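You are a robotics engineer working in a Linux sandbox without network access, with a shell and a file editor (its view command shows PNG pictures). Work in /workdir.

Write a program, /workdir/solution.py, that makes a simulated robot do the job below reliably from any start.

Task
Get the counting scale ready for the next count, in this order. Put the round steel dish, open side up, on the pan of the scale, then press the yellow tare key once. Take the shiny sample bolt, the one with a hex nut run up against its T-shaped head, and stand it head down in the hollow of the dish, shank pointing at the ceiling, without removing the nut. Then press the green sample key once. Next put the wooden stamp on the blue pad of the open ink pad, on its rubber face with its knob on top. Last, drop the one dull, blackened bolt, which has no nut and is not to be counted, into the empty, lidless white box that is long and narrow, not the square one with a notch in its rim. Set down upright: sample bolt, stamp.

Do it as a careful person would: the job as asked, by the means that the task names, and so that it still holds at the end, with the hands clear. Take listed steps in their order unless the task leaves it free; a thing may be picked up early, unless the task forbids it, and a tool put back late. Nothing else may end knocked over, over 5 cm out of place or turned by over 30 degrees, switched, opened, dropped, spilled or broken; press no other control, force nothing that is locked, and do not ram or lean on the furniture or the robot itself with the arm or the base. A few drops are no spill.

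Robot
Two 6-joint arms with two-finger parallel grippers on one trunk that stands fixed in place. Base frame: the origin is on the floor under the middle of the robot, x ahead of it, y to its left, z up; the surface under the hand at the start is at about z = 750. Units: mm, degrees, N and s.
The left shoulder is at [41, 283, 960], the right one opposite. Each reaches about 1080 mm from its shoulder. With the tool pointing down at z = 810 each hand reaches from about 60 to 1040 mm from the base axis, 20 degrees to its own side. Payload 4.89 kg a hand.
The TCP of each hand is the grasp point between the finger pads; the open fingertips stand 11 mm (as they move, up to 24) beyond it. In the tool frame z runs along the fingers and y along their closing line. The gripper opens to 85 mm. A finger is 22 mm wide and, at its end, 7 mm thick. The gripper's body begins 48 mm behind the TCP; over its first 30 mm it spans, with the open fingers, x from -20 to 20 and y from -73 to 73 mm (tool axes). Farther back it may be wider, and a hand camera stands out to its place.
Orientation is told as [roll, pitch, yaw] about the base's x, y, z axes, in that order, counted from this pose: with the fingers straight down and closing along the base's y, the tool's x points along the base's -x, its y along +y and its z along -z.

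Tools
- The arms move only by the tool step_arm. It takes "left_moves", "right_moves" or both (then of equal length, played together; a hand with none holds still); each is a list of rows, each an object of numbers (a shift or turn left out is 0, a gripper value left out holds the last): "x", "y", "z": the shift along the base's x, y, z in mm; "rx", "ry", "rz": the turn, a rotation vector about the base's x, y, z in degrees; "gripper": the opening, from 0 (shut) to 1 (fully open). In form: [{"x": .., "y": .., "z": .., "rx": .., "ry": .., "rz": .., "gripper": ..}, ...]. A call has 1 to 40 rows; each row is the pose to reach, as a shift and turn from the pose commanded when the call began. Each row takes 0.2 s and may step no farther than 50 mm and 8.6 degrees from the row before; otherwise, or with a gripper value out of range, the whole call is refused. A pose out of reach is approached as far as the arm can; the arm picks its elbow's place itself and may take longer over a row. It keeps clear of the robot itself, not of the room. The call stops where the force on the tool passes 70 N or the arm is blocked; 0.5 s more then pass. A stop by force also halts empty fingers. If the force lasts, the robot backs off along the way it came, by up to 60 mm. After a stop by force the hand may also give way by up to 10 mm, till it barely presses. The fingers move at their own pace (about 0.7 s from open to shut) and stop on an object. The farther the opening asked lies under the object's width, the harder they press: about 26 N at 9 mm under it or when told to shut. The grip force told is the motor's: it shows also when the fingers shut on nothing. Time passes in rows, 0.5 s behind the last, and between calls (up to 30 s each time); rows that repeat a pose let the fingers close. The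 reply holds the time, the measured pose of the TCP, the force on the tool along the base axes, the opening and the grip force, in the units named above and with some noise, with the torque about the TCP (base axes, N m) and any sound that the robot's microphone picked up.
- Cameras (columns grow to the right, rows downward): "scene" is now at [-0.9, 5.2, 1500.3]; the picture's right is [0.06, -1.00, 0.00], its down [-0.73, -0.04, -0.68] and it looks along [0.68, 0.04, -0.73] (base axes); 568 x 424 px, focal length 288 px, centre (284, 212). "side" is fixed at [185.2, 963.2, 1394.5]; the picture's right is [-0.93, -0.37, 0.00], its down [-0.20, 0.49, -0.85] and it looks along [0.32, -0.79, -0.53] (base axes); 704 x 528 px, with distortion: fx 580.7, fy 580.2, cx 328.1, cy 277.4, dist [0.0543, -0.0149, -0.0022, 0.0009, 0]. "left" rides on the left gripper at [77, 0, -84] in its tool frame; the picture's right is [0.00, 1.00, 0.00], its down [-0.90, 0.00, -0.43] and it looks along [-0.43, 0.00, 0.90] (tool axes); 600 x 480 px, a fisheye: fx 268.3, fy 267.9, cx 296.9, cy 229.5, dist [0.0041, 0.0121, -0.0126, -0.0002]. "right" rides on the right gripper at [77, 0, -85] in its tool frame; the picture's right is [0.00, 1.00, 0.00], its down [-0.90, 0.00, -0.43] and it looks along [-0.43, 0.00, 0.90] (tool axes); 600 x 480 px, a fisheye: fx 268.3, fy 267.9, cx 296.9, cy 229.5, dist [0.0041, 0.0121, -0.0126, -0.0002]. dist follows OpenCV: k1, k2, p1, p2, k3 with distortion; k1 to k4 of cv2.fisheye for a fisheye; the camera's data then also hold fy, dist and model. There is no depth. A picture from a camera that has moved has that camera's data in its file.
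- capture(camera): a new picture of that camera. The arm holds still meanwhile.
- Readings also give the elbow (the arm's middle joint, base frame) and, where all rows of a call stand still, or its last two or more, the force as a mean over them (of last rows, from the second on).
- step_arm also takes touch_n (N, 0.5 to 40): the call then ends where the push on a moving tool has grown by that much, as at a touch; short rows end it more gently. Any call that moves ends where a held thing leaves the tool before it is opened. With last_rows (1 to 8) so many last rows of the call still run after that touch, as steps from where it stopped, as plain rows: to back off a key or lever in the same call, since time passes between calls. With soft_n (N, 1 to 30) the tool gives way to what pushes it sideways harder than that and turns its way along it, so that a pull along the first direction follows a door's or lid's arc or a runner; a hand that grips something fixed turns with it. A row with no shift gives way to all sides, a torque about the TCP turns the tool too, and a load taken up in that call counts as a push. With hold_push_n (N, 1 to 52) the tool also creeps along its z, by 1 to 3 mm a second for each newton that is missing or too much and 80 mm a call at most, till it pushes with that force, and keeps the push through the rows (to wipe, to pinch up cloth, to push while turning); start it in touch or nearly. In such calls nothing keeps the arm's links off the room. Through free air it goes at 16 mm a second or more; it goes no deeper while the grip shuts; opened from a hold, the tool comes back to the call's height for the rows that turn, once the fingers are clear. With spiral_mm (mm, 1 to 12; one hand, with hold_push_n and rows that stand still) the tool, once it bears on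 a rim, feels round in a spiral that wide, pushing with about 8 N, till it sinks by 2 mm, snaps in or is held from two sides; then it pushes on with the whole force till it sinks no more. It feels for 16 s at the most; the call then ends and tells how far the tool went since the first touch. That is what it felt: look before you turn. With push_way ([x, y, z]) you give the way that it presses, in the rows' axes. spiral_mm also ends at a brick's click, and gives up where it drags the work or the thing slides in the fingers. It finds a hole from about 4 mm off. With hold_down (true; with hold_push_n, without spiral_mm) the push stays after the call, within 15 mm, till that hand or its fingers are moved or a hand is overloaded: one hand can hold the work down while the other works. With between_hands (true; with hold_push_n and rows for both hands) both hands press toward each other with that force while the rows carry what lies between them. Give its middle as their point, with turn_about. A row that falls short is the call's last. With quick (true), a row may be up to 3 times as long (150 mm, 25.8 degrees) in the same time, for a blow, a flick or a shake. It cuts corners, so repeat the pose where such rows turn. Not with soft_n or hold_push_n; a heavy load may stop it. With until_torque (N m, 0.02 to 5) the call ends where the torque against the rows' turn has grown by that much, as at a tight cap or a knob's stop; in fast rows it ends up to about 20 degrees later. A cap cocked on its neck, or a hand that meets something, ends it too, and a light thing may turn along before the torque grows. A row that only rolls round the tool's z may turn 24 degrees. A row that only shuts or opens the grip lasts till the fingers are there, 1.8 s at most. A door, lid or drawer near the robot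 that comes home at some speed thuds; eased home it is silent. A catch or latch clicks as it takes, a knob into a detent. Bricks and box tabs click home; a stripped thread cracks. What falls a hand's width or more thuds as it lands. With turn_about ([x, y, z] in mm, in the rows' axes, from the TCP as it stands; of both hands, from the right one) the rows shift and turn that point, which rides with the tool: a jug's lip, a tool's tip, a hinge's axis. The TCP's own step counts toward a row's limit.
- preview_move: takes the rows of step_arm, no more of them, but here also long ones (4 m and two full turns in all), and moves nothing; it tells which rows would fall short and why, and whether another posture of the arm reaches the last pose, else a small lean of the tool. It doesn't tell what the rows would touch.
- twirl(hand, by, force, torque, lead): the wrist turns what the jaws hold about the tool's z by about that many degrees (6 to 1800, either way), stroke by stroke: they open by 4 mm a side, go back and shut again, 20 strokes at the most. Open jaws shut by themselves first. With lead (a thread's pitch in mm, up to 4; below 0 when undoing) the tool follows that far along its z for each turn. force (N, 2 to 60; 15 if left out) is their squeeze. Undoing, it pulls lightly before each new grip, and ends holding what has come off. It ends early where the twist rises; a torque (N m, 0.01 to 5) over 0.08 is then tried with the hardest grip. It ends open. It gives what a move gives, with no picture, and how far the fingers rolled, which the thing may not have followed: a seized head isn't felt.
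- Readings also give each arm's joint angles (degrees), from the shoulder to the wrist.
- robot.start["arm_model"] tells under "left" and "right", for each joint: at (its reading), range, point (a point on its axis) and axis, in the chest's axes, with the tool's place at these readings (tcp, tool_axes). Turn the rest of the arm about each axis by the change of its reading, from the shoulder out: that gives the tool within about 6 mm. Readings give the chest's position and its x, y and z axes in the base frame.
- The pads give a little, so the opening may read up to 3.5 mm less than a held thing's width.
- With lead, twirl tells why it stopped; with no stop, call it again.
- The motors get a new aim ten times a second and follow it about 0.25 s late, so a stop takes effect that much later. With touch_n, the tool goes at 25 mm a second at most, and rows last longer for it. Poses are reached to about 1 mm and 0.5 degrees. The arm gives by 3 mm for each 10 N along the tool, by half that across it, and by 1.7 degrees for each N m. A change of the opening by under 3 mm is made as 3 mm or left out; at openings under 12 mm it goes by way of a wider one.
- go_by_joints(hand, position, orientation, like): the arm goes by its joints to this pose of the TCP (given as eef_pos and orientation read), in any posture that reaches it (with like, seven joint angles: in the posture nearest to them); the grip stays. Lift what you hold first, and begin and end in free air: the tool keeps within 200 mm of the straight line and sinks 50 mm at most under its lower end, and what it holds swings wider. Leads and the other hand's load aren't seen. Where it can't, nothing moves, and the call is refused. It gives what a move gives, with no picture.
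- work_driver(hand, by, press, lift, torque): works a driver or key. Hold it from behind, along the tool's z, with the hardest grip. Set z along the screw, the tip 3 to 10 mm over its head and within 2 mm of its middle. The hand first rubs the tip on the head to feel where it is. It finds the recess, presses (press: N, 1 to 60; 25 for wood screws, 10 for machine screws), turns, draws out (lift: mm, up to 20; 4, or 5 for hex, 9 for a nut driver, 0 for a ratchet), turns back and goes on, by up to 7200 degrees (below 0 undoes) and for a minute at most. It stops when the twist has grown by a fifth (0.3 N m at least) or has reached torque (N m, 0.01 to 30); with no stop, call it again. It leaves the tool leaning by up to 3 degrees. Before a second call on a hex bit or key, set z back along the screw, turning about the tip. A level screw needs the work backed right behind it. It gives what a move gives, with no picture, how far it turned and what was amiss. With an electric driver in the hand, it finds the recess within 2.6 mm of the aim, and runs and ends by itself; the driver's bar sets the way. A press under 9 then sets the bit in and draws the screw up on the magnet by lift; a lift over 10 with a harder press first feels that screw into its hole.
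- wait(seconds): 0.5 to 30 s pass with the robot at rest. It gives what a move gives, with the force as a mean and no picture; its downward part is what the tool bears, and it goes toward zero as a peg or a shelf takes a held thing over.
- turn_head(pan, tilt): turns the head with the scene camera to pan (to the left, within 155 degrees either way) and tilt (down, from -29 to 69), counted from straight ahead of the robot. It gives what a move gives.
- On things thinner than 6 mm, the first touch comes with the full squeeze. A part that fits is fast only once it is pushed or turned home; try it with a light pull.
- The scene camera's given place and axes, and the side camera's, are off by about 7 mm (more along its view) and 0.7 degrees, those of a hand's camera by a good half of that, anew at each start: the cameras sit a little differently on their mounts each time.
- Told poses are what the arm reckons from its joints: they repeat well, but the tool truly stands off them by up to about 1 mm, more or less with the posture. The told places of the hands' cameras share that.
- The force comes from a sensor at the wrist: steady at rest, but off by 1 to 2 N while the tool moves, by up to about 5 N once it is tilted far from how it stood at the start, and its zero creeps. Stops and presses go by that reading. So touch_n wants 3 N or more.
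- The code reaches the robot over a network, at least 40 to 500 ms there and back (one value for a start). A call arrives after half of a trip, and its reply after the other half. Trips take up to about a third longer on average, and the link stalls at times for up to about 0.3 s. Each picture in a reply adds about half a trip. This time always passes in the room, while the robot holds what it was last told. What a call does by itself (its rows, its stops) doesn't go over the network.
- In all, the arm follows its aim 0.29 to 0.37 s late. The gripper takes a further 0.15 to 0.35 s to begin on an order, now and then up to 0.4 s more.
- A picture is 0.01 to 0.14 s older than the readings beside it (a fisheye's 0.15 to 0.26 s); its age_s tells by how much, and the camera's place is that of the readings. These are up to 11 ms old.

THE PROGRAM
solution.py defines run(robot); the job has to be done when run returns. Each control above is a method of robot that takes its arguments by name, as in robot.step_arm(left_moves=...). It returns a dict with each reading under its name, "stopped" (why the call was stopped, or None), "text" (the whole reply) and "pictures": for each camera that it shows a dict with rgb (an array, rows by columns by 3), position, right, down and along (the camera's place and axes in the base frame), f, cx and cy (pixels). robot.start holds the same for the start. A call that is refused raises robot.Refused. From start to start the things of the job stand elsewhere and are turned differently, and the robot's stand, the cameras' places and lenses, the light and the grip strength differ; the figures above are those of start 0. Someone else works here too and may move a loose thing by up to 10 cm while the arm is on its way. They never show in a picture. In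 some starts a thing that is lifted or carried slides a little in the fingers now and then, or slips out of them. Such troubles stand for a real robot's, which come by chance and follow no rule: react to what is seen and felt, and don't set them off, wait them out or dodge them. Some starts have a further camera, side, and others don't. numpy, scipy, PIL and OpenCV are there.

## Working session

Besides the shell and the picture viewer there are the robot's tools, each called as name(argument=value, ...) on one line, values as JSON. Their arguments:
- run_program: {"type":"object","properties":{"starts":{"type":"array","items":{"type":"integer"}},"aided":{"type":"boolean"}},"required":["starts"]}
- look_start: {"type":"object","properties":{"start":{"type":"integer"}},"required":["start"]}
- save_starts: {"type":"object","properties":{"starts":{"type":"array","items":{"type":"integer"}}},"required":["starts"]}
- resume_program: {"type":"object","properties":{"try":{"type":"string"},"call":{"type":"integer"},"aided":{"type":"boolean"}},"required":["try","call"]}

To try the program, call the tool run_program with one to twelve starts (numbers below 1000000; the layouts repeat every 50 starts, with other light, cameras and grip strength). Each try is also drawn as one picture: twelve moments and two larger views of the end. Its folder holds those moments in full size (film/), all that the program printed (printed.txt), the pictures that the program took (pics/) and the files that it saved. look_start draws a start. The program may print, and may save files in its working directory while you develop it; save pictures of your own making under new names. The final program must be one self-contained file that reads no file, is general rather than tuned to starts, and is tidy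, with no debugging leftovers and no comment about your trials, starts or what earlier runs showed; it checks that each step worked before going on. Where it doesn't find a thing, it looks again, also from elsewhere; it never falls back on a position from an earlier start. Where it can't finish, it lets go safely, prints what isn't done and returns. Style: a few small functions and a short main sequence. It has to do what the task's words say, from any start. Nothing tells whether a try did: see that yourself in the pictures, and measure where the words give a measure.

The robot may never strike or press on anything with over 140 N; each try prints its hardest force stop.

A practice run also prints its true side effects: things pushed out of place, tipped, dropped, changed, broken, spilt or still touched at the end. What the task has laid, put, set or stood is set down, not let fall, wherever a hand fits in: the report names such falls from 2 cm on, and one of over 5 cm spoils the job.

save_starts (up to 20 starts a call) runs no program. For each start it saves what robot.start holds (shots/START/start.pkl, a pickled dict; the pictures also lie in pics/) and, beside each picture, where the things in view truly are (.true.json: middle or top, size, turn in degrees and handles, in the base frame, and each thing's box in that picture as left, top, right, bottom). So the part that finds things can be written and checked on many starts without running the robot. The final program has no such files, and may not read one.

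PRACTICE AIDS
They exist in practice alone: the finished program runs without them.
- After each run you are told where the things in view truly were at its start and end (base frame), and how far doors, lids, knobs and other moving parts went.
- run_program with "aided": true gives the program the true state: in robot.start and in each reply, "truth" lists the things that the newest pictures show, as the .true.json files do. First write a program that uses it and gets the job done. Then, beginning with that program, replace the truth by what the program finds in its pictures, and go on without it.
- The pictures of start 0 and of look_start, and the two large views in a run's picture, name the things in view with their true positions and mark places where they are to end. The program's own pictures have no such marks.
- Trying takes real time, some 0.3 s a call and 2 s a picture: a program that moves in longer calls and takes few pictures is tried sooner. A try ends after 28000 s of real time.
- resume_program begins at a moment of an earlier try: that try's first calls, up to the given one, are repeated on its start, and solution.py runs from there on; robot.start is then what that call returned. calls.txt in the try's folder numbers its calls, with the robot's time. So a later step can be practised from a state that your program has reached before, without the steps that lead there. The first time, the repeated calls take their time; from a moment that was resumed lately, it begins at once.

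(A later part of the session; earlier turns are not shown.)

View /workdir/dev/m0.png

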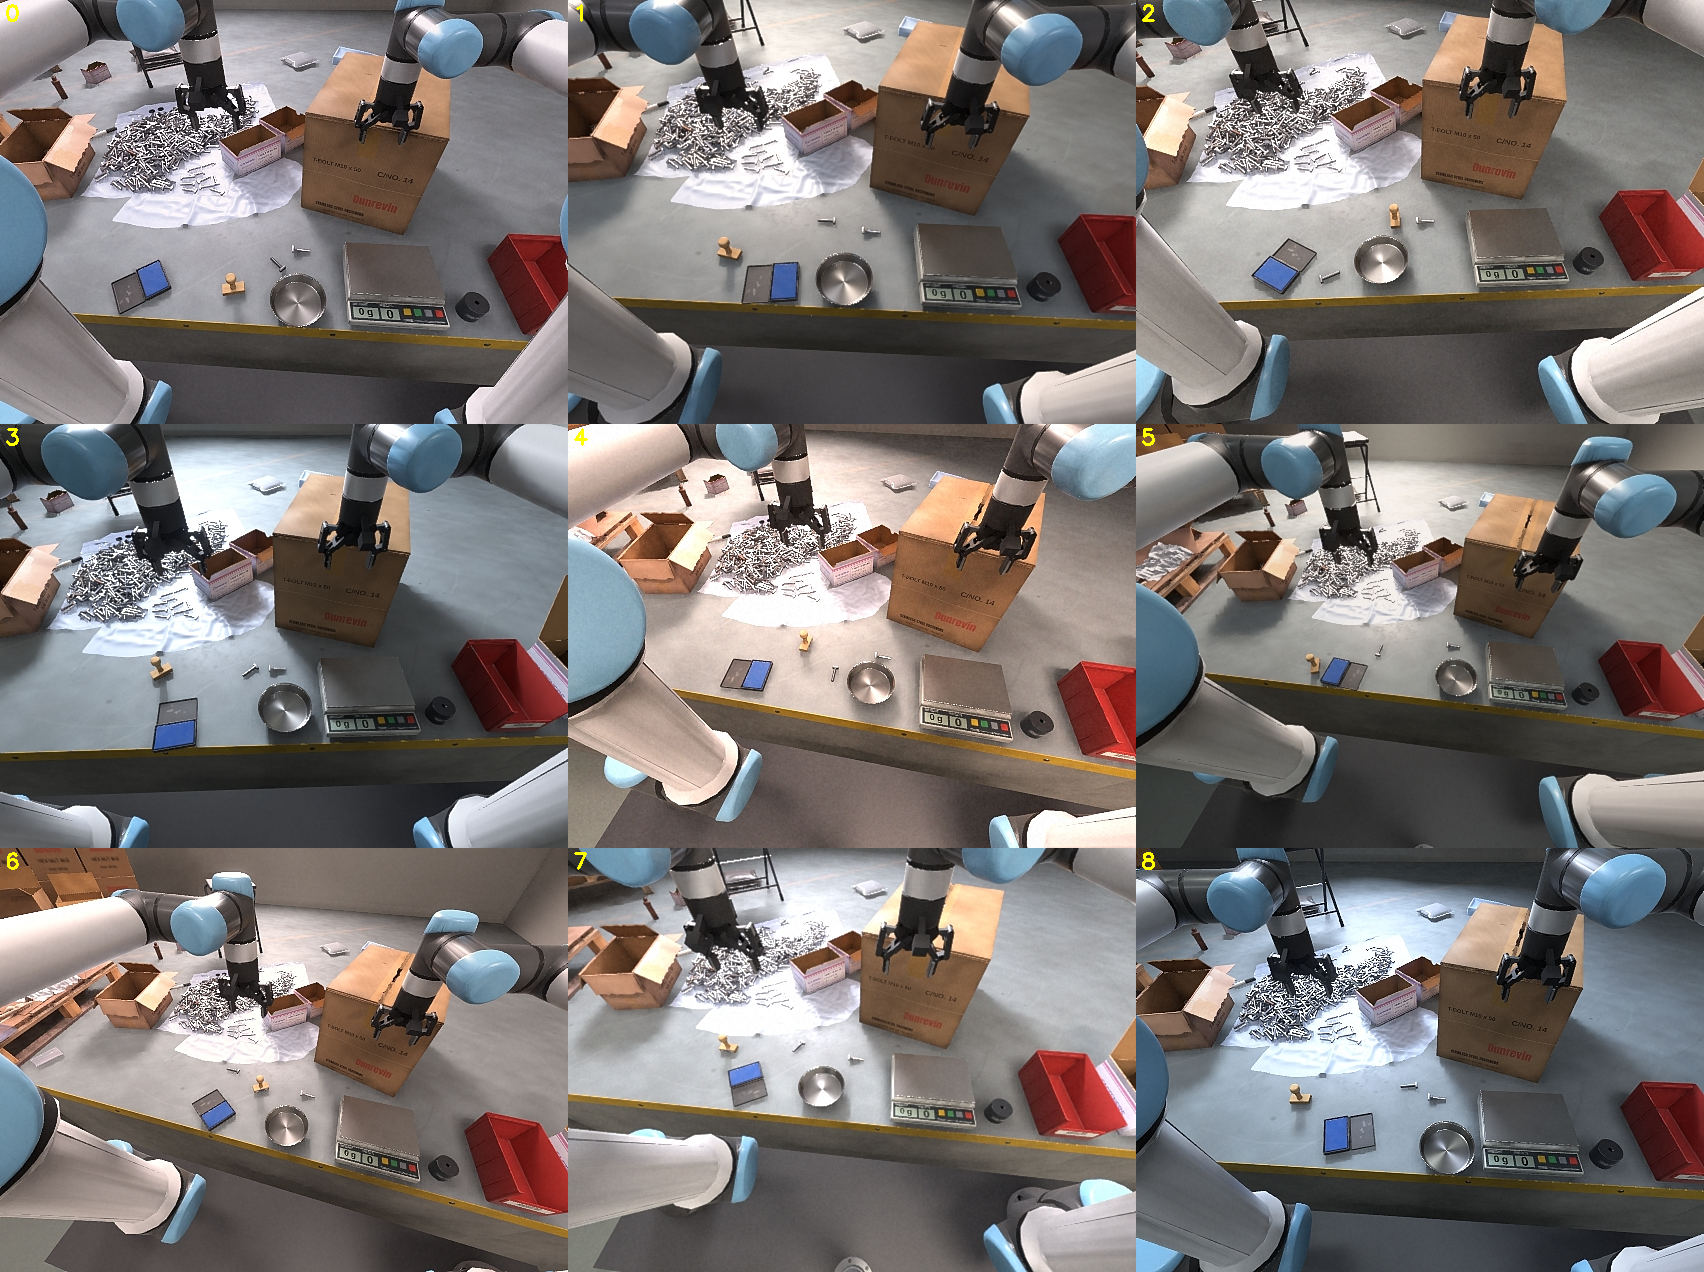

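View /workdir/dev/m1.png

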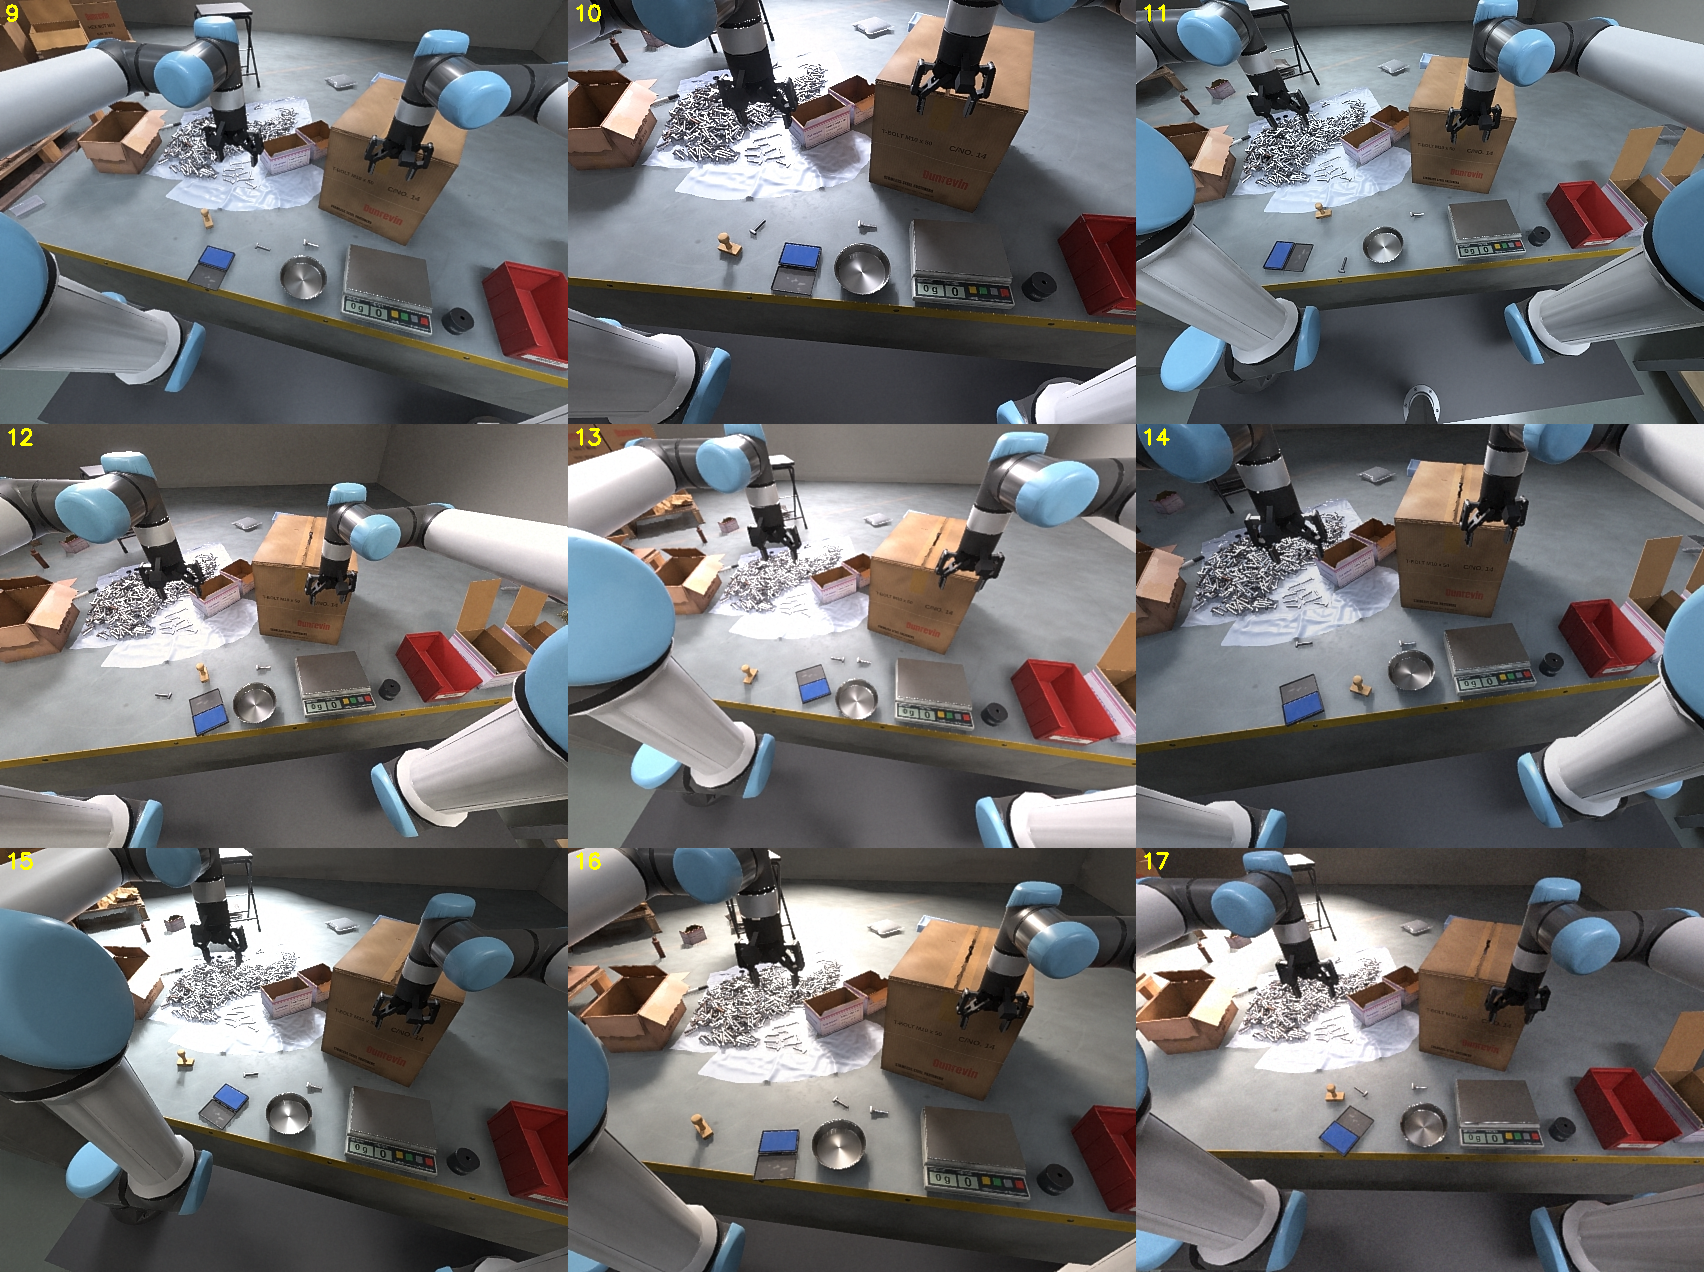

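```bash
cd /workdir; cat > dev/common.py <<'E'
import pickle,json,glob,numpy as np
def load(s): return pickle.load(open(f'/workdir/shots/{s}/start.pkl','rb'))
def truth(s):
    T={}
    for f in glob.glob(f'/workdir/shots/{s}/pics/*.true.json'):
        for t in json.load(open(f))['things']:
            T[t['name']+(' top' if 'top' in t else '')]=t
    return T
E
cat > dev/tab.py <<'E'
from common import *
names=set()
for s in range(40):
    T=truth(s); names|=set(T)
print(names)
for n in ['counting scale','tare key','sample key','steel parts dish','sample bolt','blackened t-bolt','rubber stamp','ink pad top','oblong lidless box','shipping carton']:
    print(n)
    for s in range(40):
        t=truth(s).get(n)
        if t: print(' ',s,t.get('centre',t.get('top')),t.get('size'),t.get('yaw'),t.get('tilt'),t.get('foot_top_z'))
E
cd dev; python3 tab.py
```

```text
{'ink pad', 'shipping carton left flap', 'shipping carton', 'scale pan', 'power key', 'rubber stamp', 'oblong lidless box', 't-bolt', 'steel parts dish', 'tare key', 'clear key', 'free end of the plastic sheet', 'shipping carton right flap', 'ink pad top', 'sample bolt', 'hex nut', 'counting scale', 'sample key', 'shipping carton near flap', 'scale pan top', 'blackened t-bolt', 'dish top'}
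counting scale
  0 [405.0, -250.0, 777.0] [250.0, 230.0, 54.0] -90.0 0 [750.0, 804.0]
  1 [405.0, -300.0, 777.0] [250.0, 230.0, 54.0] -90.0 0 [750.0, 804.0]
  3 [405.0, -250.0, 777.0] [250.0, 230.0, 54.0] -90.0 0 [750.0, 804.0]
  4 [405.0, -250.0, 777.0] [250.0, 230.0, 54.0] -90.0 0 [750.0, 804.0]
  5 [455.0, -300.0, 777.0] [250.0, 230.0, 54.0] -90.0 0 [750.0, 804.0]
  6 [405.0, -200.0, 777.0] [250.0, 230.0, 54.0] -90.0 0 [750.0, 804.0]
  7 [405.0, -200.0, 777.0] [250.0, 230.0, 54.0] -90.0 0 [750.0, 804.0]
  8 [405.0, -250.0, 777.0] [250.0, 230.0, 54.0] -90.0 0 [750.0, 804.0]
  9 [405.0, -200.0, 777.0] [250.0, 230.0, 54.0] -90.0 0 [750.0, 804.0]
  10 [405.0, -250.0, 777.0] [250.0, 230.0, 54.0] -90.0 0 [750.0, 804.0]
  11 [405.0, -300.0, 777.0] [250.0, 230.0, 54.0] -90.0 0 [750.0, 804.0]
  12 [405.0, -250.0, 777.0] [250.0, 230.0, 54.0] -90.0 0 [750.0, 804.0]
  13 [405.0, -200.0, 777.0] [250.0, 230.0, 54.0] -90.0 0 [750.0, 804.0]
  14 [455.0, -300.0, 777.0] [250.0, 230.0, 54.0] -90.0 0 [750.0, 804.0]
  15 [405.0, -200.0, 777.0] [250.0, 230.0, 54.0] -90.0 0 [750.0, 804.0]
  16 [405.0, -250.0, 777.0] [250.0, 230.0, 54.0] -90.0 0 [750.0, 804.0]
  17 [405.0, -250.0, 777.0] [250.0, 230.0, 54.0] -90.0 0 [750.0, 804.0]
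  18 [405.0, -250.0, 777.0] [250.0, 230.0, 54.0] -90.0 0 [750.0, 804.0]
  19 [405.0, -250.0, 777.0] [250.0, 230.0, 54.0] -90.0 0 [750.0, 804.0]
  22 [455.0, -200.0, 777.0] [250.0, 230.0, 54.0] -90.0 0 [750.0, 804.0]
  23 [455.0, -250.0, 777.0] [250.0, 230.0, 54.0] -90.0 0 [750.0, 804.0]
  24 [405.0, -250.0, 777.0] [250.0, 230.0, 54.0] -90.0 0 [750.0, 804.0]
  25 [455.0, -300.0, 777.0] [250.0, 230.0, 54.0] -90.0 0 [750.0, 804.0]
  26 [405.0, -250.0, 777.0] [250.0, 230.0, 54.0] -90.0 0 [750.0, 804.0]
  27 [405.0, -200.0, 777.0] [250.0, 230.0, 54.0] -90.0 0 [750.0, 804.0]
  28 [455.0, -250.0, 777.0] [250.0, 230.0, 54.0] -90.0 0 [750.0, 804.0]
  29 [405.0, -200.0, 777.0] [250.0, 230.0, 54.0] -90.0 0 [750.0, 804.0]
  30 [455.0, -200.0, 777.0] [250.0, 230.0, 54.0] -90.0 0 [750.0, 804.0]
  32 [405.0, -250.0, 777.0] [250.0, 230.0, 54.0] -90.0 0 [750.0, 804.0]
  34 [405.0, -250.0, 777.0] [250.0, 230.0, 54.0] -90.0 0 [750.0, 804.0]
  36 [455.0, -200.0, 777.0] [250.0, 230.0, 54.0] -90.0 0 [750.0, 804.0]
  37 [455.0, -300.0, 777.0] [250.0, 230.0, 54.0] -90.0 0 [750.0, 804.0]
  39 [455.0, -200.0, 777.0] [250.0, 230.0, 54.0] -90.0 0 [750.0, 804.0]
tare key
  0 [321.0, -274.0, 789.0] None None None None
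  1 [321.0, -324.0, 789.0] None None None None
  2 [321.0, -324.0, 789.0] None None None None
  3 [321.0, -274.0, 789.0] None None None None
  4 [321.0, -274.0, 789.0] None None None None
  5 [371.0, -324.0, 789.0] None None None None
  6 [321.0, -224.0, 789.0] None None None None
  7 [321.0, -224.0, 789.0] None None None None
  8 [321.0, -274.0, 789.0] None None None None
  9 [321.0, -224.0, 789.0] None None None None
  10 [321.0, -274.0, 789.0] None None None None
  11 [321.0, -324.0, 789.0] None None None None
  12 [321.0, -274.0, 789.0] None None None None
  13 [321.0, -224.0, 789.0] None None None None
  14 [371.0, -324.0, 789.0] None None None None
  15 [321.0, -224.0, 789.0] None None None None
  16 [321.0, -274.0, 789.0] None None None None
  17 [321.0, -274.0, 789.0] None None None None
  18 [321.0, -274.0, 789.0] None None None None
  19 [321.0, -274.0, 789.0] None None None None
  20 [321.0, -274.0, 789.0] None None None None
  21 [321.0, -324.0, 789.0] None None None None
  22 [371.0, -224.0, 789.0] None None None None
  23 [371.0, -274.0, 789.0] None None None None
  24 [321.0, -274.0, 789.0] None None None None
  25 [371.0, -324.0, 789.0] None None None None
  26 [321.0, -274.0, 789.0] None None None None
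  27 [321.0, -224.0, 789.0] None None None None
  28 [371.0, -274.0, 789.0] None None None None
  29 [321.0, -224.0, 789.0] None None None None
  30 [371.0, -224.0, 789.0] None None None None
  31 [321.0, -274.0, 789.0] None None None None
  32 [321.0, -274.0, 789.0] None None None None
  33 [321.0, -324.0, 789.0] None None None None
  34 [321.0, -274.0, 789.0] None None None None
  35 [321.0, -274.0, 789.0] None None None None
  36 [371.0, -224.0, 789.0] None None None None
  37 [371.0, -324.0, 789.0] None None None None
  38 [321.0, -274.0, 789.0] None None None None
  39 [371.0, -224.0, 789.0] None None None None
sample key
  0 [321.0, -300.0, 789.0] None None None None
  1 [321.0, -350.0, 789.0] None None None None
  2 [321.0, -350.0, 789.0] None None None None
  3 [321.0, -300.0, 789.0] None None None None
  4 [321.0, -300.0, 789.0] None None None None
  5 [371.0, -350.0, 789.0] None None None None
  6 [321.0, -250.0, 789.0] None None None None
  7 [321.0, -250.0, 789.0] None None None None
  8 [321.0, -300.0, 789.0] None None None None
  9 [321.0, -250.0, 789.0] None None None None
  10 [321.0, -300.0, 789.0] None None None None
  11 [321.0, -350.0, 789.0] None None None None
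  12 [321.0, -300.0, 789.0] None None None None
  13 [321.0, -250.0, 789.0] None None None None
  14 [371.0, -350.0, 789.0] None None None None
  15 [321.0, -250.0, 789.0] None None None None
  16 [321.0, -300.0, 789.0] None None None None
  17 [321.0, -300.0, 789.0] None None None None
  18 [321.0, -300.0, 789.0] None None None None
  19 [321.0, -300.0, 789.0] None None None None
  20 [321.0, -300.0, 789.0] None None None None
  21 [321.0, -350.0, 789.0] None None None None
  22 [371.0, -250.0, 789.0] None None None None
  23 [371.0, -300.0, 789.0] None None None None
  24 [321.0, -300.0, 789.0] None None None None
  25 [371.0, -350.0, 789.0] None None None None
  26 [321.0, -300.0, 789.0] None None None None
  27 [321.0, -250.0, 789.0] None None None None
  28 [371.0, -300.0, 789.0] None None None None
  29 [321.0, -250.0, 789.0] None None None None
  30 [371.0, -250.0, 789.0] None None None None
  31 [321.0, -300.0, 789.0] None None None None
  32 [321.0, -300.0, 789.0] None None None None
  33 [321.0, -350.0, 789.0] None None None None
  34 [321.0, -300.0, 789.0] None None None None
  35 [321.0, -300.0, 789.0] None None None None
  36 [371.0, -250.0, 789.0] None None None None
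  37 [371.0, -350.0, 789.0] None None None None
  38 [321.0, -300.0, 789.0] None None None None
  39 [371.0, -250.0, 789.0] None None None None
steel parts dish
  0 [341.0, 7.0, 771.0] [150.0, 146.0, 42.0] -87.0 0 [750.0, 792.0]
  1 [346.0, 25.0, 771.0] [150.0, 146.0, 42.0] 93.0 0 [750.0, 792.0]
  2 [373.0, 83.0, 771.0] [150.0, 146.0, 42.0] 174.0 0 [750.0, 792.0]
  3 [371.0, -17.0, 771.0] [150.0, 146.0, 42.0] 93.0 0 [750.0, 792.0]
  4 [398.0, 30.0, 771.0] [150.0, 146.0, 42.0] 4.0 0 [750.0, 792.0]
  5 [408.0, -59.0, 771.0] [150.0, 146.0, 42.0] -39.0 0 [750.0, 792.0]
  6 [360.0, 99.0, 771.0] [150.0, 146.0, 42.0] 176.0 0 [750.0, 792.0]
  7 [378.0, 151.0, 771.0] [150.0, 146.0, 42.0] -12.0 0 [750.0, 792.0]
  8 [343.0, -29.0, 771.0] [150.0, 146.0, 42.0] -93.0 0 [750.0, 792.0]
  9 [371.0, 54.0, 771.0] [150.0, 146.0, 42.0] 135.0 0 [750.0, 792.0]
  10 [359.0, 8.0, 771.0] [150.0, 146.0, 42.0] -89.0 0 [750.0, 792.0]
  11 [376.0, 92.0, 771.0] [150.0, 146.0, 42.0] 100.0 0 [750.0, 792.0]
  12 [358.0, 40.0, 771.0] [150.0, 146.0, 42.0] 2.0 0 [750.0, 792.0]
  13 [340.0, 59.0, 771.0] [150.0, 146.0, 42.0] -90.0 0 [750.0, 792.0]
  14 [440.0, -46.0, 771.0] [150.0, 146.0, 42.0] 179.0 0 [750.0, 792.0]
  15 [377.0, 114.0, 771.0] [150.0, 146.0, 42.0] -53.0 0 [750.0, 792.0]
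  16 [380.0, 107.0, 771.0] [150.0, 146.0, 42.0] -179.0 0 [750.0, 792.0]
  17 [359.0, -14.0, 771.0] [150.0, 146.0, 42.0] -24.0 0 [750.0, 792.0]
  18 [370.0, -5.0, 771.0] [150.0, 146.0, 42.0] 96.0 0 [750.0, 792.0]
  19 [356.0, 89.0, 771.0] [150.0, 146.0, 42.0] -10.0 0 [750.0, 792.0]
  20 [384.0, 117.0, 771.0] [150.0, 146.0, 42.0] 177.0 0 [750.0, 792.0]
  21 [401.0, -4.0, 771.0] [150.0, 146.0, 42.0] 171.0 0 [750.0, 792.0]
  22 [441.0, 56.0, 771.0] [150.0, 146.0, 42.0] 3.0 0 [750.0, 792.0]
  23 [433.0, -4.0, 771.0] [150.0, 146.0, 42.0] 136.0 0 [750.0, 792.0]
  24 [380.0, -12.0, 771.0] [150.0, 146.0, 42.0] 95.0 0 [750.0, 792.0]
  25 [421.0, -38.0, 771.0] [150.0, 146.0, 42.0] -20.0 0 [750.0, 792.0]
  26 [359.0, 63.0, 771.0] [150.0, 146.0, 42.0] 2.0 0 [750.0, 792.0]
  27 [380.0, 80.0, 771.0] [150.0, 146.0, 42.0] -90.0 0 [750.0, 792.0]
  28 [417.0, 107.0, 771.0] [150.0, 146.0, 42.0] 101.0 0 [750.0, 792.0]
  29 [356.0, 48.0, 771.0] [150.0, 146.0, 42.0] 129.0 0 [750.0, 792.0]
  30 [406.0, 145.0, 771.0] [150.0, 146.0, 42.0] -25.0 0 [750.0, 792.0]
  31 [365.0, -23.0, 771.0] [150.0, 146.0, 42.0] -98.0 0 [750.0, 792.0]
  32 [376.0, 68.0, 771.0] [150.0, 146.0, 42.0] 22.0 0 [750.0, 792.0]
  33 [347.0, 56.0, 771.0] [150.0, 146.0, 42.0] 99.0 0 [750.0, 792.0]
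  34 [340.0, 83.0, 771.0] [150.0, 146.0, 42.0] 8.0 0 [750.0, 792.0]
  35 [333.0, -14.0, 771.0] [150.0, 146.0, 42.0] -90.0 0 [750.0, 792.0]
  36 [466.0, 84.0, 771.0] [150.0, 146.0, 42.0] 176.0 0 [750.0, 792.0]
  37 [443.0, -74.0, 771.0] [150.0, 146.0, 42.0] 88.0 0 [750.0, 792.0]
  38 [344.0, 122.0, 771.0] [150.0, 146.0, 42.0] 0.0 0 [750.0, 792.0]
  39 [467.0, 47.0, 771.0] [150.0, 146.0, 42.0] 95.0 0 [750.0, 792.0]
sample bolt
  0 [520.0, 2.0, 757.0] [10.0, 22.0, 57.0] 90.0 95 [750.0, 765.0]
  1 [520.0, -48.0, 757.0] [10.0, 22.0, 57.0] 90.0 95 [750.0, 765.0]
  2 [520.0, -48.0, 757.0] [10.0, 22.0, 57.0] 90.0 95 [750.0, 765.0]
  3 [520.0, 2.0, 757.0] [10.0, 22.0, 57.0] 90.0 95 [750.0, 765.0]
  4 [520.0, 2.0, 757.0] [10.0, 22.0, 57.0] 90.0 95 [750.0, 765.0]
  5 [570.0, -48.0, 757.0] [10.0, 22.0, 57.0] 90.0 95 [750.0, 765.0]
  6 [520.0, 52.0, 757.0] [10.0, 22.0, 57.0] 90.0 95 [750.0, 765.0]
  7 [520.0, 52.0, 757.0] [10.0, 22.0, 57.0] 90.0 95 [750.0, 765.0]
  8 [520.0, 2.0, 757.0] [10.0, 22.0, 57.0] 90.0 95 [750.0, 765.0]
  9 [520.0, 52.0, 757.0] [10.0, 22.0, 57.0] 90.0 95 [750.0, 765.0]
  10 [520.0, 2.0, 757.0] [10.0, 22.0, 57.0] 90.0 95 [750.0, 765.0]
  11 [520.0, -48.0, 757.0] [10.0, 22.0, 57.0] 90.0 95 [750.0, 765.0]
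  12 [520.0, 2.0, 757.0] [10.0, 22.0, 57.0] 90.0 95 [750.0, 765.0]
  13 [520.0, 52.0, 757.0] [10.0, 22.0, 57.0] 90.0 95 [750.0, 765.0]
  14 [570.0, -48.0, 757.0] [10.0, 22.0, 57.0] 90.0 95 [750.0, 765.0]
  15 [520.0, 52.0, 757.0] [10.0, 22.0, 57.0] 90.0 95 [750.0, 765.0]
  16 [520.0, 2.0, 757.0] [10.0, 22.0, 57.0] 90.0 95 [750.0, 765.0]
  17 [520.0, 2.0, 757.0] [10.0, 22.0, 57.0] 90.0 95 [750.0, 765.0]
  18 [520.0, 2.0, 757.0] [10.0, 22.0, 57.0] 90.0 95 [750.0, 765.0]
  19 [520.0, 2.0, 757.0] [10.0, 22.0, 57.0] 90.0 95 [750.0, 765.0]
  20 [520.0, 2.0, 757.0] [10.0, 22.0, 57.0] 90.0 95 [750.0, 765.0]
  21 [520.0, -48.0, 757.0] [10.0, 22.0, 57.0] 90.0 95 [750.0, 765.0]
  22 [570.0, 52.0, 757.0] [10.0, 22.0, 57.0] 90.0 95 [750.0, 765.0]
  23 [570.0, 2.0, 757.0] [10.0, 22.0, 57.0] 90.0 95 [750.0, 765.0]
  24 [520.0, 2.0, 757.0] [10.0, 22.0, 57.0] 90.0 95 [750.0, 765.0]
  25 [570.0, -48.0, 757.0] [10.0, 22.0, 57.0] 90.0 95 [750.0, 765.0]
  26 [520.0, 2.0, 757.0] [10.0, 22.0, 57.0] 90.0 95 [750.0, 765.0]
  27 [520.0, 52.0, 757.0] [10.0, 22.0, 57.0] 90.0 95 [750.0, 765.0]
  28 [570.0, 2.0, 757.0] [10.0, 22.0, 57.0] 90.0 95 [750.0, 765.0]
  29 [520.0, 52.0, 757.0] [10.0, 22.0, 57.0] 90.0 95 [750.0, 765.0]
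  30 [570.0, 52.0, 757.0] [10.0, 22.0, 57.0] 90.0 95 [750.0, 765.0]
  31 [520.0, 2.0, 757.0] [10.0, 22.0, 57.0] 90.0 95 [750.0, 765.0]
  32 [520.0, 2.0, 757.0] [10.0, 22.0, 57.0] 90.0 95 [750.0, 765.0]
  33 [520.0, -48.0, 757.0] [10.0, 22.0, 57.0] 90.0 95 [750.0, 765.0]
  34 [520.0, 2.0, 757.0] [10.0, 22.0, 57.0] 90.0 95 [750.0, 765.0]
  35 [520.0, 2.0, 757.0] [10.0, 22.0, 57.0] 90.0 95 [750.0, 765.0]
  36 [570.0, 52.0, 757.0] [10.0, 22.0, 57.0] 90.0 95 [750.0, 765.0]
  37 [570.0, -48.0, 757.0] [10.0, 22.0, 57.0] 90.0 95 [750.0, 765.0]
  38 [520.0, 2.0, 757.0] [10.0, 22.0, 57.0] 90.0 95 [750.0, 765.0]
  39 [570.0, 52.0, 757.0] [10.0, 22.0, 57.0] 90.0 95 [750.0, 765.0]
blackened t-bolt
  0 [466.0, 73.0, 755.0] [57.0, 22.0, 10.0] 46.0 0 [750.0, 760.0]
  1 [555.0, 92.0, 755.0] [57.0, 22.0, 10.0] 89.0 0 [750.0, 760.0]
  2 [341.0, 229.0, 755.0] [57.0, 22.0, 10.0] -67.0 0 [750.0, 760.0]
  3 [516.0, 91.0, 755.0] [57.0, 22.0, 10.0] 131.0 0 [750.0, 760.0]
  4 [424.0, 156.0, 755.0] [57.0, 22.0, 10.0] -179.0 0 [750.0, 760.0]
  5 [513.0, 251.0, 755.0] [57.0, 22.0, 10.0] -6.0 0 [750.0, 760.0]
  6 [563.0, 392.0, 755.0] [57.0, 22.0, 10.0] 89.0 0 [750.0, 760.0]
  7 [554.0, 276.0, 755.0] [57.0, 22.0, 10.0] 150.0 0 [750.0, 760.0]
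  8 [565.0, 95.0, 755.0] [57.0, 22.0, 10.0] 100.0 0 [750.0, 760.0]
  9 [462.0, 220.0, 755.0] [57.0, 22.0, 10.0] -96.0 0 [750.0, 760.0]
  10 [487.0, 335.0, 755.0] [57.0, 22.0, 10.0] -27.0 0 [750.0, 760.0]
  11 [324.0, 240.0, 755.0] [57.0, 22.0, 10.0] -11.0 0 [750.0, 760.0]
  12 [442.0, 377.0, 755.0] [57.0, 22.0, 10.0] 77.0 0 [750.0, 760.0]
  13 [518.0, 164.0, 755.0] [57.0, 22.0, 10.0] 88.0 0 [750.0, 760.0]
  14 [622.0, 318.0, 755.0] [57.0, 22.0, 10.0] -89.0 0 [750.0, 760.0]
  15 [520.0, 299.0, 755.0] [57.0, 22.0, 10.0] -68.0 0 [750.0, 760.0]
  16 [538.0, 126.0, 755.0] [57.0, 22.0, 10.0] -119.0 0 [750.0, 760.0]
  17 [502.0, 219.0, 755.0] [57.0, 22.0, 10.0] 54.0 0 [750.0, 760.0]
  18 [412.0, 227.0, 755.0] [57.0, 22.0, 10.0] 138.0 0 [750.0, 760.0]
  19 [503.0, 91.0, 755.0] [57.0, 22.0, 10.0] 100.0 0 [750.0, 760.0]
  20 [410.0, 303.0, 755.0] [57.0, 22.0, 10.0] -159.0 0 [750.0, 760.0]
  21 [338.0, 117.0, 755.0] [57.0, 22.0, 10.0] -2.0 0 [750.0, 760.0]
  22 [565.0, 197.0, 755.0] [57.0, 22.0, 10.0] -165.0 0 [750.0, 760.0]
  23 [436.0, 213.0, 755.0] [57.0, 22.0, 10.0] -100.0 0 [750.0, 760.0]
  24 [306.0, 198.0, 755.0] [57.0, 22.0, 10.0] 167.0 0 [750.0, 760.0]
  25 [544.0, 367.0, 755.0] [57.0, 22.0, 10.0] 139.0 0 [750.0, 760.0]
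  26 [482.0, 157.0, 755.0] [57.0, 22.0, 10.0] 75.0 0 [750.0, 760.0]
  27 [532.0, 253.0, 755.0] [57.0, 22.0, 10.0] 145.0 0 [750.0, 760.0]
  28 [591.0, 93.0, 755.0] [57.0, 22.0, 10.0] 151.0 0 [750.0, 760.0]
  29 [551.0, 250.0, 755.0] [57.0, 22.0, 10.0] 154.0 0 [750.0, 760.0]
  30 [604.0, 327.0, 755.0] [57.0, 22.0, 10.0] 171.0 0 [750.0, 760.0]
  31 [374.0, 132.0, 755.0] [57.0, 22.0, 10.0] 98.0 0 [750.0, 760.0]
  32 [502.0, 228.0, 755.0] [57.0, 22.0, 10.0] -11.0 0 [750.0, 760.0]
  33 [467.0, 90.0, 755.0] [57.0, 22.0, 10.0] 121.0 0 [750.0, 760.0]
  34 [528.0, 169.0, 755.0] [57.0, 22.0, 10.0] -50.0 0 [750.0, 760.0]
  35 [537.0, 326.0, 755.0] [57.0, 22.0, 10.0] -150.0 0 [750.0, 760.0]
  36 [604.0, 228.0, 755.0] [57.0, 22.0, 10.0] -69.0 0 [750.0, 760.0]
  37 [477.0, 101.0, 755.0] [57.0, 22.0, 10.0] -92.0 0 [750.0, 760.0]
  38 [435.0, 246.0, 755.0] [57.0, 22.0, 10.0] 51.0 0 [750.0, 760.0]
  39 [347.0, 219.0, 755.0] [57.0, 22.0, 10.0] -119.0 0 [750.0, 760.0]
rubber stamp
  0 [374.0, 190.0, 789.0] [62.0, 30.0, 78.0] 103.0 0 [750.0, 828.0]
  1 [420.0, 357.0, 789.0] [62.0, 30.0, 78.0] 78.0 0 [750.0, 828.0]
  2 [528.0, 49.0, 789.0] [62.0, 30.0, 78.0] -176.0 0 [750.0, 828.0]
  3 [517.0, 370.0, 789.0] [62.0, 30.0, 78.0] 128.0 0 [750.0, 828.0]
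  4 [526.0, 284.0, 789.0] [62.0, 30.0, 78.0] -3.0 0 [750.0, 828.0]
  5 [404.0, 478.0, 789.0] [62.0, 30.0, 78.0] 19.0 0 [750.0, 828.0]
  6 [504.0, 243.0, 789.0] [62.0, 30.0, 78.0] -57.0 0 [750.0, 828.0]
  7 [518.0, 532.0, 789.0] [62.0, 30.0, 78.0] -93.0 0 [750.0, 828.0]
  8 [490.0, 437.0, 789.0] [62.0, 30.0, 78.0] 94.0 0 [750.0, 828.0]
  9 [522.0, 466.0, 789.0] [62.0, 30.0, 78.0] 39.0 0 [750.0, 828.0]
  10 [401.0, 393.0, 789.0] [62.0, 30.0, 78.0] 75.0 0 [750.0, 828.0]
  11 [562.0, 348.0, 789.0] [62.0, 30.0, 78.0] 98.0 0 [750.0, 828.0]
  12 [511.0, 237.0, 789.0] [62.0, 30.0, 78.0] 17.0 0 [750.0, 828.0]
  13 [385.0, 486.0, 789.0] [62.0, 30.0, 78.0] -3.0 0 [750.0, 828.0]
  14 [407.0, 117.0, 789.0] [62.0, 30.0, 78.0] -117.0 0 [750.0, 828.0]
  15 [511.0, 570.0, 789.0] [62.0, 30.0, 78.0] 102.0 0 [750.0, 828.0]
  16 [389.0, 520.0, 789.0] [62.0, 30.0, 78.0] 52.0 0 [750.0, 828.0]
  17 [472.0, 303.0, 789.0] [62.0, 30.0, 78.0] 92.0 0 [750.0, 828.0]
  18 [464.0, 134.0, 789.0] [62.0, 30.0, 78.0] 173.0 0 [750.0, 828.0]
  19 [542.0, 284.0, 789.0] [62.0, 30.0, 78.0] -154.0 0 [750.0, 828.0]
  20 [493.0, 510.0, 789.0] [62.0, 30.0, 78.0] -57.0 0 [750.0, 828.0]
  21 [557.0, 57.0, 789.0] [62.0, 30.0, 78.0] -60.0 0 [750.0, 828.0]
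  22 [478.0, 211.0, 789.0] [62.0, 30.0, 78.0] 38.0 0 [750.0, 828.0]
  23 [361.0, 206.0, 789.0] [62.0, 30.0, 78.0] 34.0 0 [750.0, 828.0]
  24 [534.0, 386.0, 789.0] [62.0, 30.0, 78.0] 26.0 0 [750.0, 828.0]
  25 [361.0, 406.0, 789.0] [62.0, 30.0, 78.0] 176.0 0 [750.0, 828.0]
  26 [426.0, 511.0, 789.0] [62.0, 30.0, 78.0] -19.0 0 [750.0, 828.0]
  27 [515.0, 576.0, 789.0] [62.0, 30.0, 78.0] 3.0 0 [750.0, 828.0]
  28 [543.0, 481.0, 789.0] [62.0, 30.0, 78.0] 140.0 0 [750.0, 828.0]
  29 [426.0, 548.0, 789.0] [62.0, 30.0, 78.0] -147.0 0 [750.0, 828.0]
  30 [455.0, 508.0, 789.0] [62.0, 30.0, 78.0] 162.0 0 [750.0, 828.0]
  31 [453.0, 381.0, 789.0] [62.0, 30.0, 78.0] 116.0 0 [750.0, 828.0]
  32 [549.0, 543.0, 789.0] [62.0, 30.0, 78.0] 154.0 0 [750.0, 828.0]
  33 [433.0, 444.0, 789.0] [62.0, 30.0, 78.0] 9.0 0 [750.0, 828.0]
  34 [535.0, 388.0, 789.0] [62.0, 30.0, 78.0] -40.0 0 [750.0, 828.0]
  35 [384.0, 462.0, 789.0] [62.0, 30.0, 78.0] -51.0 0 [750.0, 828.0]
  36 [484.0, 563.0, 789.0] [62.0, 30.0, 78.0] 20.0 0 [750.0, 828.0]
  37 [396.0, 127.0, 789.0] [62.0, 30.0, 78.0] 39.0 0 [750.0, 828.0]
  38 [514.0, 282.0, 789.0] [62.0, 30.0, 78.0] -122.0 0 [750.0, 828.0]
  39 [521.0, 214.0, 789.0] [62.0, 30.0, 78.0] -148.0 0 [750.0, 828.0]
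ink pad top
  0 [390.0, 431.0, 764.0] [96.0, 58.0] 36.0 None None
  1 [342.0, 185.0, 764.0] [96.0, 58.0] 6.0 None None
  2 [349.0, 378.0, 764.0] [96.0, 58.0] -119.0 None None
  3 [309.0, 280.0, 764.0] [96.0, 58.0] -82.0 None None
  4 [372.0, 406.0, 764.0] [96.0, 58.0] 4.0 None None
  5 [392.0, 392.0, 764.0] [96.0, 58.0] 174.0 None None
  6 [346.0, 355.0, 764.0] [96.0, 58.0] -35.0 None None
  7 [410.0, 427.0, 764.0] [96.0, 58.0] 119.0 None None
  8 [375.0, 289.0, 764.0] [96.0, 58.0] -165.0 None None
  9 [378.0, 361.0, 764.0] [96.0, 58.0] 88.0 None None
  10 [395.0, 186.0, 764.0] [96.0, 58.0] 87.0 None None
  11 [387.0, 482.0, 764.0] [96.0, 58.0] 170.0 None None
  12 [328.0, 193.0, 764.0] [96.0, 58.0] -71.0 None None
  13 [363.0, 220.0, 764.0] [96.0, 58.0] -61.0 None None
  14 [371.0, 288.0, 764.0] [96.0, 58.0] -72.0 None None
  15 [402.0, 331.0, 764.0] [96.0, 58.0] 72.0 None None
  16 [379.0, 283.0, 764.0] [96.0, 58.0] 99.0 None None
  17 [321.0, 253.0, 764.0] [96.0, 58.0] -121.0 None None
  18 [396.0, 456.0, 764.0] [96.0, 58.0] -103.0 None None
  19 [402.0, 319.0, 764.0] [96.0, 58.0] 165.0 None None
  20 [317.0, 435.0, 764.0] [96.0, 58.0] -62.0 None None
  21 [377.0, 234.0, 764.0] [96.0, 58.0] 11.0 None None
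  22 [465.0, 429.0, 764.0] [96.0, 58.0] 131.0 None None
  23 [399.0, 401.0, 764.0] [96.0, 58.0] 169.0 None None
  24 [310.0, 288.0, 764.0] [96.0, 58.0] -78.0 None None
  25 [392.0, 254.0, 764.0] [96.0, 58.0] -176.0 None None
  26 [416.0, 300.0, 764.0] [96.0, 58.0] 55.0 None None
  27 [397.0, 275.0, 764.0] [96.0, 58.0] 19.0 None None
  28 [494.0, 340.0, 764.0] [96.0, 58.0] 92.0 None None
  29 [392.0, 433.0, 764.0] [96.0, 58.0] 166.0 None None
  30 [445.0, 402.0, 764.0] [96.0, 58.0] 119.0 None None
  31 [341.0, 346.0, 764.0] [96.0, 58.0] -2.0 None None
  32 [466.0, 422.0, 764.0] [96.0, 58.0] 78.0 None None
  33 [374.0, 292.0, 764.0] [96.0, 58.0] 36.0 None None
  34 [334.0, 317.0, 764.0] [96.0, 58.0] -144.0 None None
  35 [400.0, 162.0, 764.0] [96.0, 58.0] -10.0 None None
  36 [383.0, 333.0, 764.0] [96.0, 58.0] -35.0 None None
  37 [480.0, 406.0, 764.0] [96.0, 58.0] 29.0 None None
  38 [342.0, 368.0, 764.0] [96.0, 58.0] 10.0 None None
  39 [525.0, 491.0, 764.0] [96.0, 58.0] 1.0 None None
oblong lidless box
  0 [987.0, 226.0, 800.0] [142.0, 208.0, 100.0] -139.0 0 [750.0, 850.0]
  1 [987.0, 176.0, 800.0] [142.0, 208.0, 100.0] -139.0 0 [750.0, 850.0]
  2 [987.0, 176.0, 800.0] [142.0, 208.0, 100.0] -139.0 0 [750.0, 850.0]
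  3 [987.0, 226.0, 800.0] [142.0, 208.0, 100.0] -139.0 0 [750.0, 850.0]
  4 [987.0, 226.0, 800.0] [142.0, 208.0, 100.0] -139.0 0 [750.0, 850.0]
  5 [1037.0, 176.0, 800.0] [142.0, 208.0, 100.0] -139.0 0 [750.0, 850.0]
  6 [987.0, 276.0, 800.0] [142.0, 208.0, 100.0] -139.0 0 [750.0, 850.0]
  7 [987.0, 276.0, 800.0] [142.0, 208.0, 100.0] -139.0 0 [750.0, 850.0]
  8 [987.0, 226.0, 800.0] [142.0, 208.0, 100.0] -139.0 0 [750.0, 850.0]
  9 [987.0, 276.0, 800.0] [142.0, 208.0, 100.0] -139.0 0 [750.0, 850.0]
  10 [987.0, 226.0, 800.0] [142.0, 208.0, 100.0] -139.0 0 [750.0, 850.0]
  11 [987.0, 176.0, 800.0] [142.0, 208.0, 100.0] -139.0 0 [750.0, 850.0]
  12 [987.0, 226.0, 800.0] [142.0, 208.0, 100.0] -139.0 0 [750.0, 850.0]
  13 [987.0, 276.0, 800.0] [142.0, 208.0, 100.0] -139.0 0 [750.0, 850.0]
  14 [1037.0, 176.0, 800.0] [142.0, 208.0, 100.0] -139.0 0 [750.0, 850.0]
  15 [987.0, 276.0, 800.0] [142.0, 208.0, 100.0] -139.0 0 [750.0, 850.0]
  16 [987.0, 226.0, 800.0] [142.0, 208.0, 100.0] -139.0 0 [750.0, 850.0]
  17 [987.0, 226.0, 800.0] [142.0, 208.0, 100.0] -139.0 0 [750.0, 850.0]
  18 [987.0, 226.0, 800.0] [142.0, 208.0, 100.0] -139.0 0 [750.0, 850.0]
  19 [987.0, 226.0, 800.0] [142.0, 208.0, 100.0] -139.0 0 [750.0, 850.0]
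  20 [987.0, 226.0, 800.0] [142.0, 208.0, 100.0] -139.0 0 [750.0, 850.0]
  21 [987.0, 176.0, 800.0] [142.0, 208.0, 100.0] -139.0 0 [750.0, 850.0]
  22 [1037.0, 276.0, 800.0] [142.0, 208.0, 100.0] -139.0 0 [750.0, 850.0]
  23 [1037.0, 226.0, 800.0] [142.0, 208.0, 100.0] -139.0 0 [750.0, 850.0]
  24 [987.0, 226.0, 800.0] [142.0, 208.0, 100.0] -139.0 0 [750.0, 850.0]
  25 [1037.0, 176.0, 800.0] [142.0, 208.0, 100.0] -139.0 0 [750.0, 850.0]
  26 [987.0, 226.0, 800.0] [142.0, 208.0, 100.0] -139.0 0 [750.0, 850.0]
  27 [987.0, 276.0, 800.0] [142.0, 208.0, 100.0] -139.0 0 [750.0, 850.0]
  28 [1037.0, 226.0, 800.0] [142.0, 208.0, 100.0] -139.0 0 [750.0, 850.0]
  29 [987.0, 276.0, 800.0] [142.0, 208.0, 100.0] -139.0 0 [750.0, 850.0]
  30 [1037.0, 276.0, 800.0] [142.0, 208.0, 100.0] -139.0 0 [750.0, 850.0]
  31 [987.0, 226.0, 800.0] [142.0, 208.0, 100.0] -139.0 0 [750.0, 850.0]
  32 [987.0, 226.0, 800.0] [142.0, 208.0, 100.0] -139.0 0 [750.0, 850.0]
  33 [987.0, 176.0, 800.0] [142.0, 208.0, 100.0] -139.0 0 [750.0, 850.0]
  34 [987.0, 226.0, 800.0] [142.0, 208.0, 100.0] -139.0 0 [750.0, 850.0]
  35 [987.0, 226.0, 800.0] [142.0, 208.0, 100.0] -139.0 0 [750.0, 850.0]
  36 [1037.0, 276.0, 800.0] [142.0, 208.0, 100.0] -139.0 0 [750.0, 850.0]
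  37 [1037.0, 176.0, 800.0] [142.0, 208.0, 100.0] -139.0 0 [750.0, 850.0]
  38 [987.0, 226.0, 800.0] [142.0, 208.0, 100.0] -139.0 0 [750.0, 850.0]
  39 [1037.0, 276.0, 800.0] [142.0, 208.0, 100.0] -139.0 0 [750.0, 850.0]
shipping carton
  0 [886.0, -237.0, 933.0] [360.0, 480.0, 366.0] -108.0 0 [750.0, 1116.0]
  16 [886.0, -237.0, 933.0] [360.0, 480.0, 366.0] -108.0 0 [750.0, 1116.0]
  18 [886.0, -237.0, 933.0] [360.0, 480.0, 366.0] -108.0 0 [750.0, 1116.0]
  23 [936.0, -237.0, 933.0] [360.0, 480.0, 366.0] -108.0 0 [750.0, 1116.0]
  37 [936.0, -287.0, 933.0] [360.0, 480.0, 366.0] -108.0 0 [750.0, 1116.0]
```

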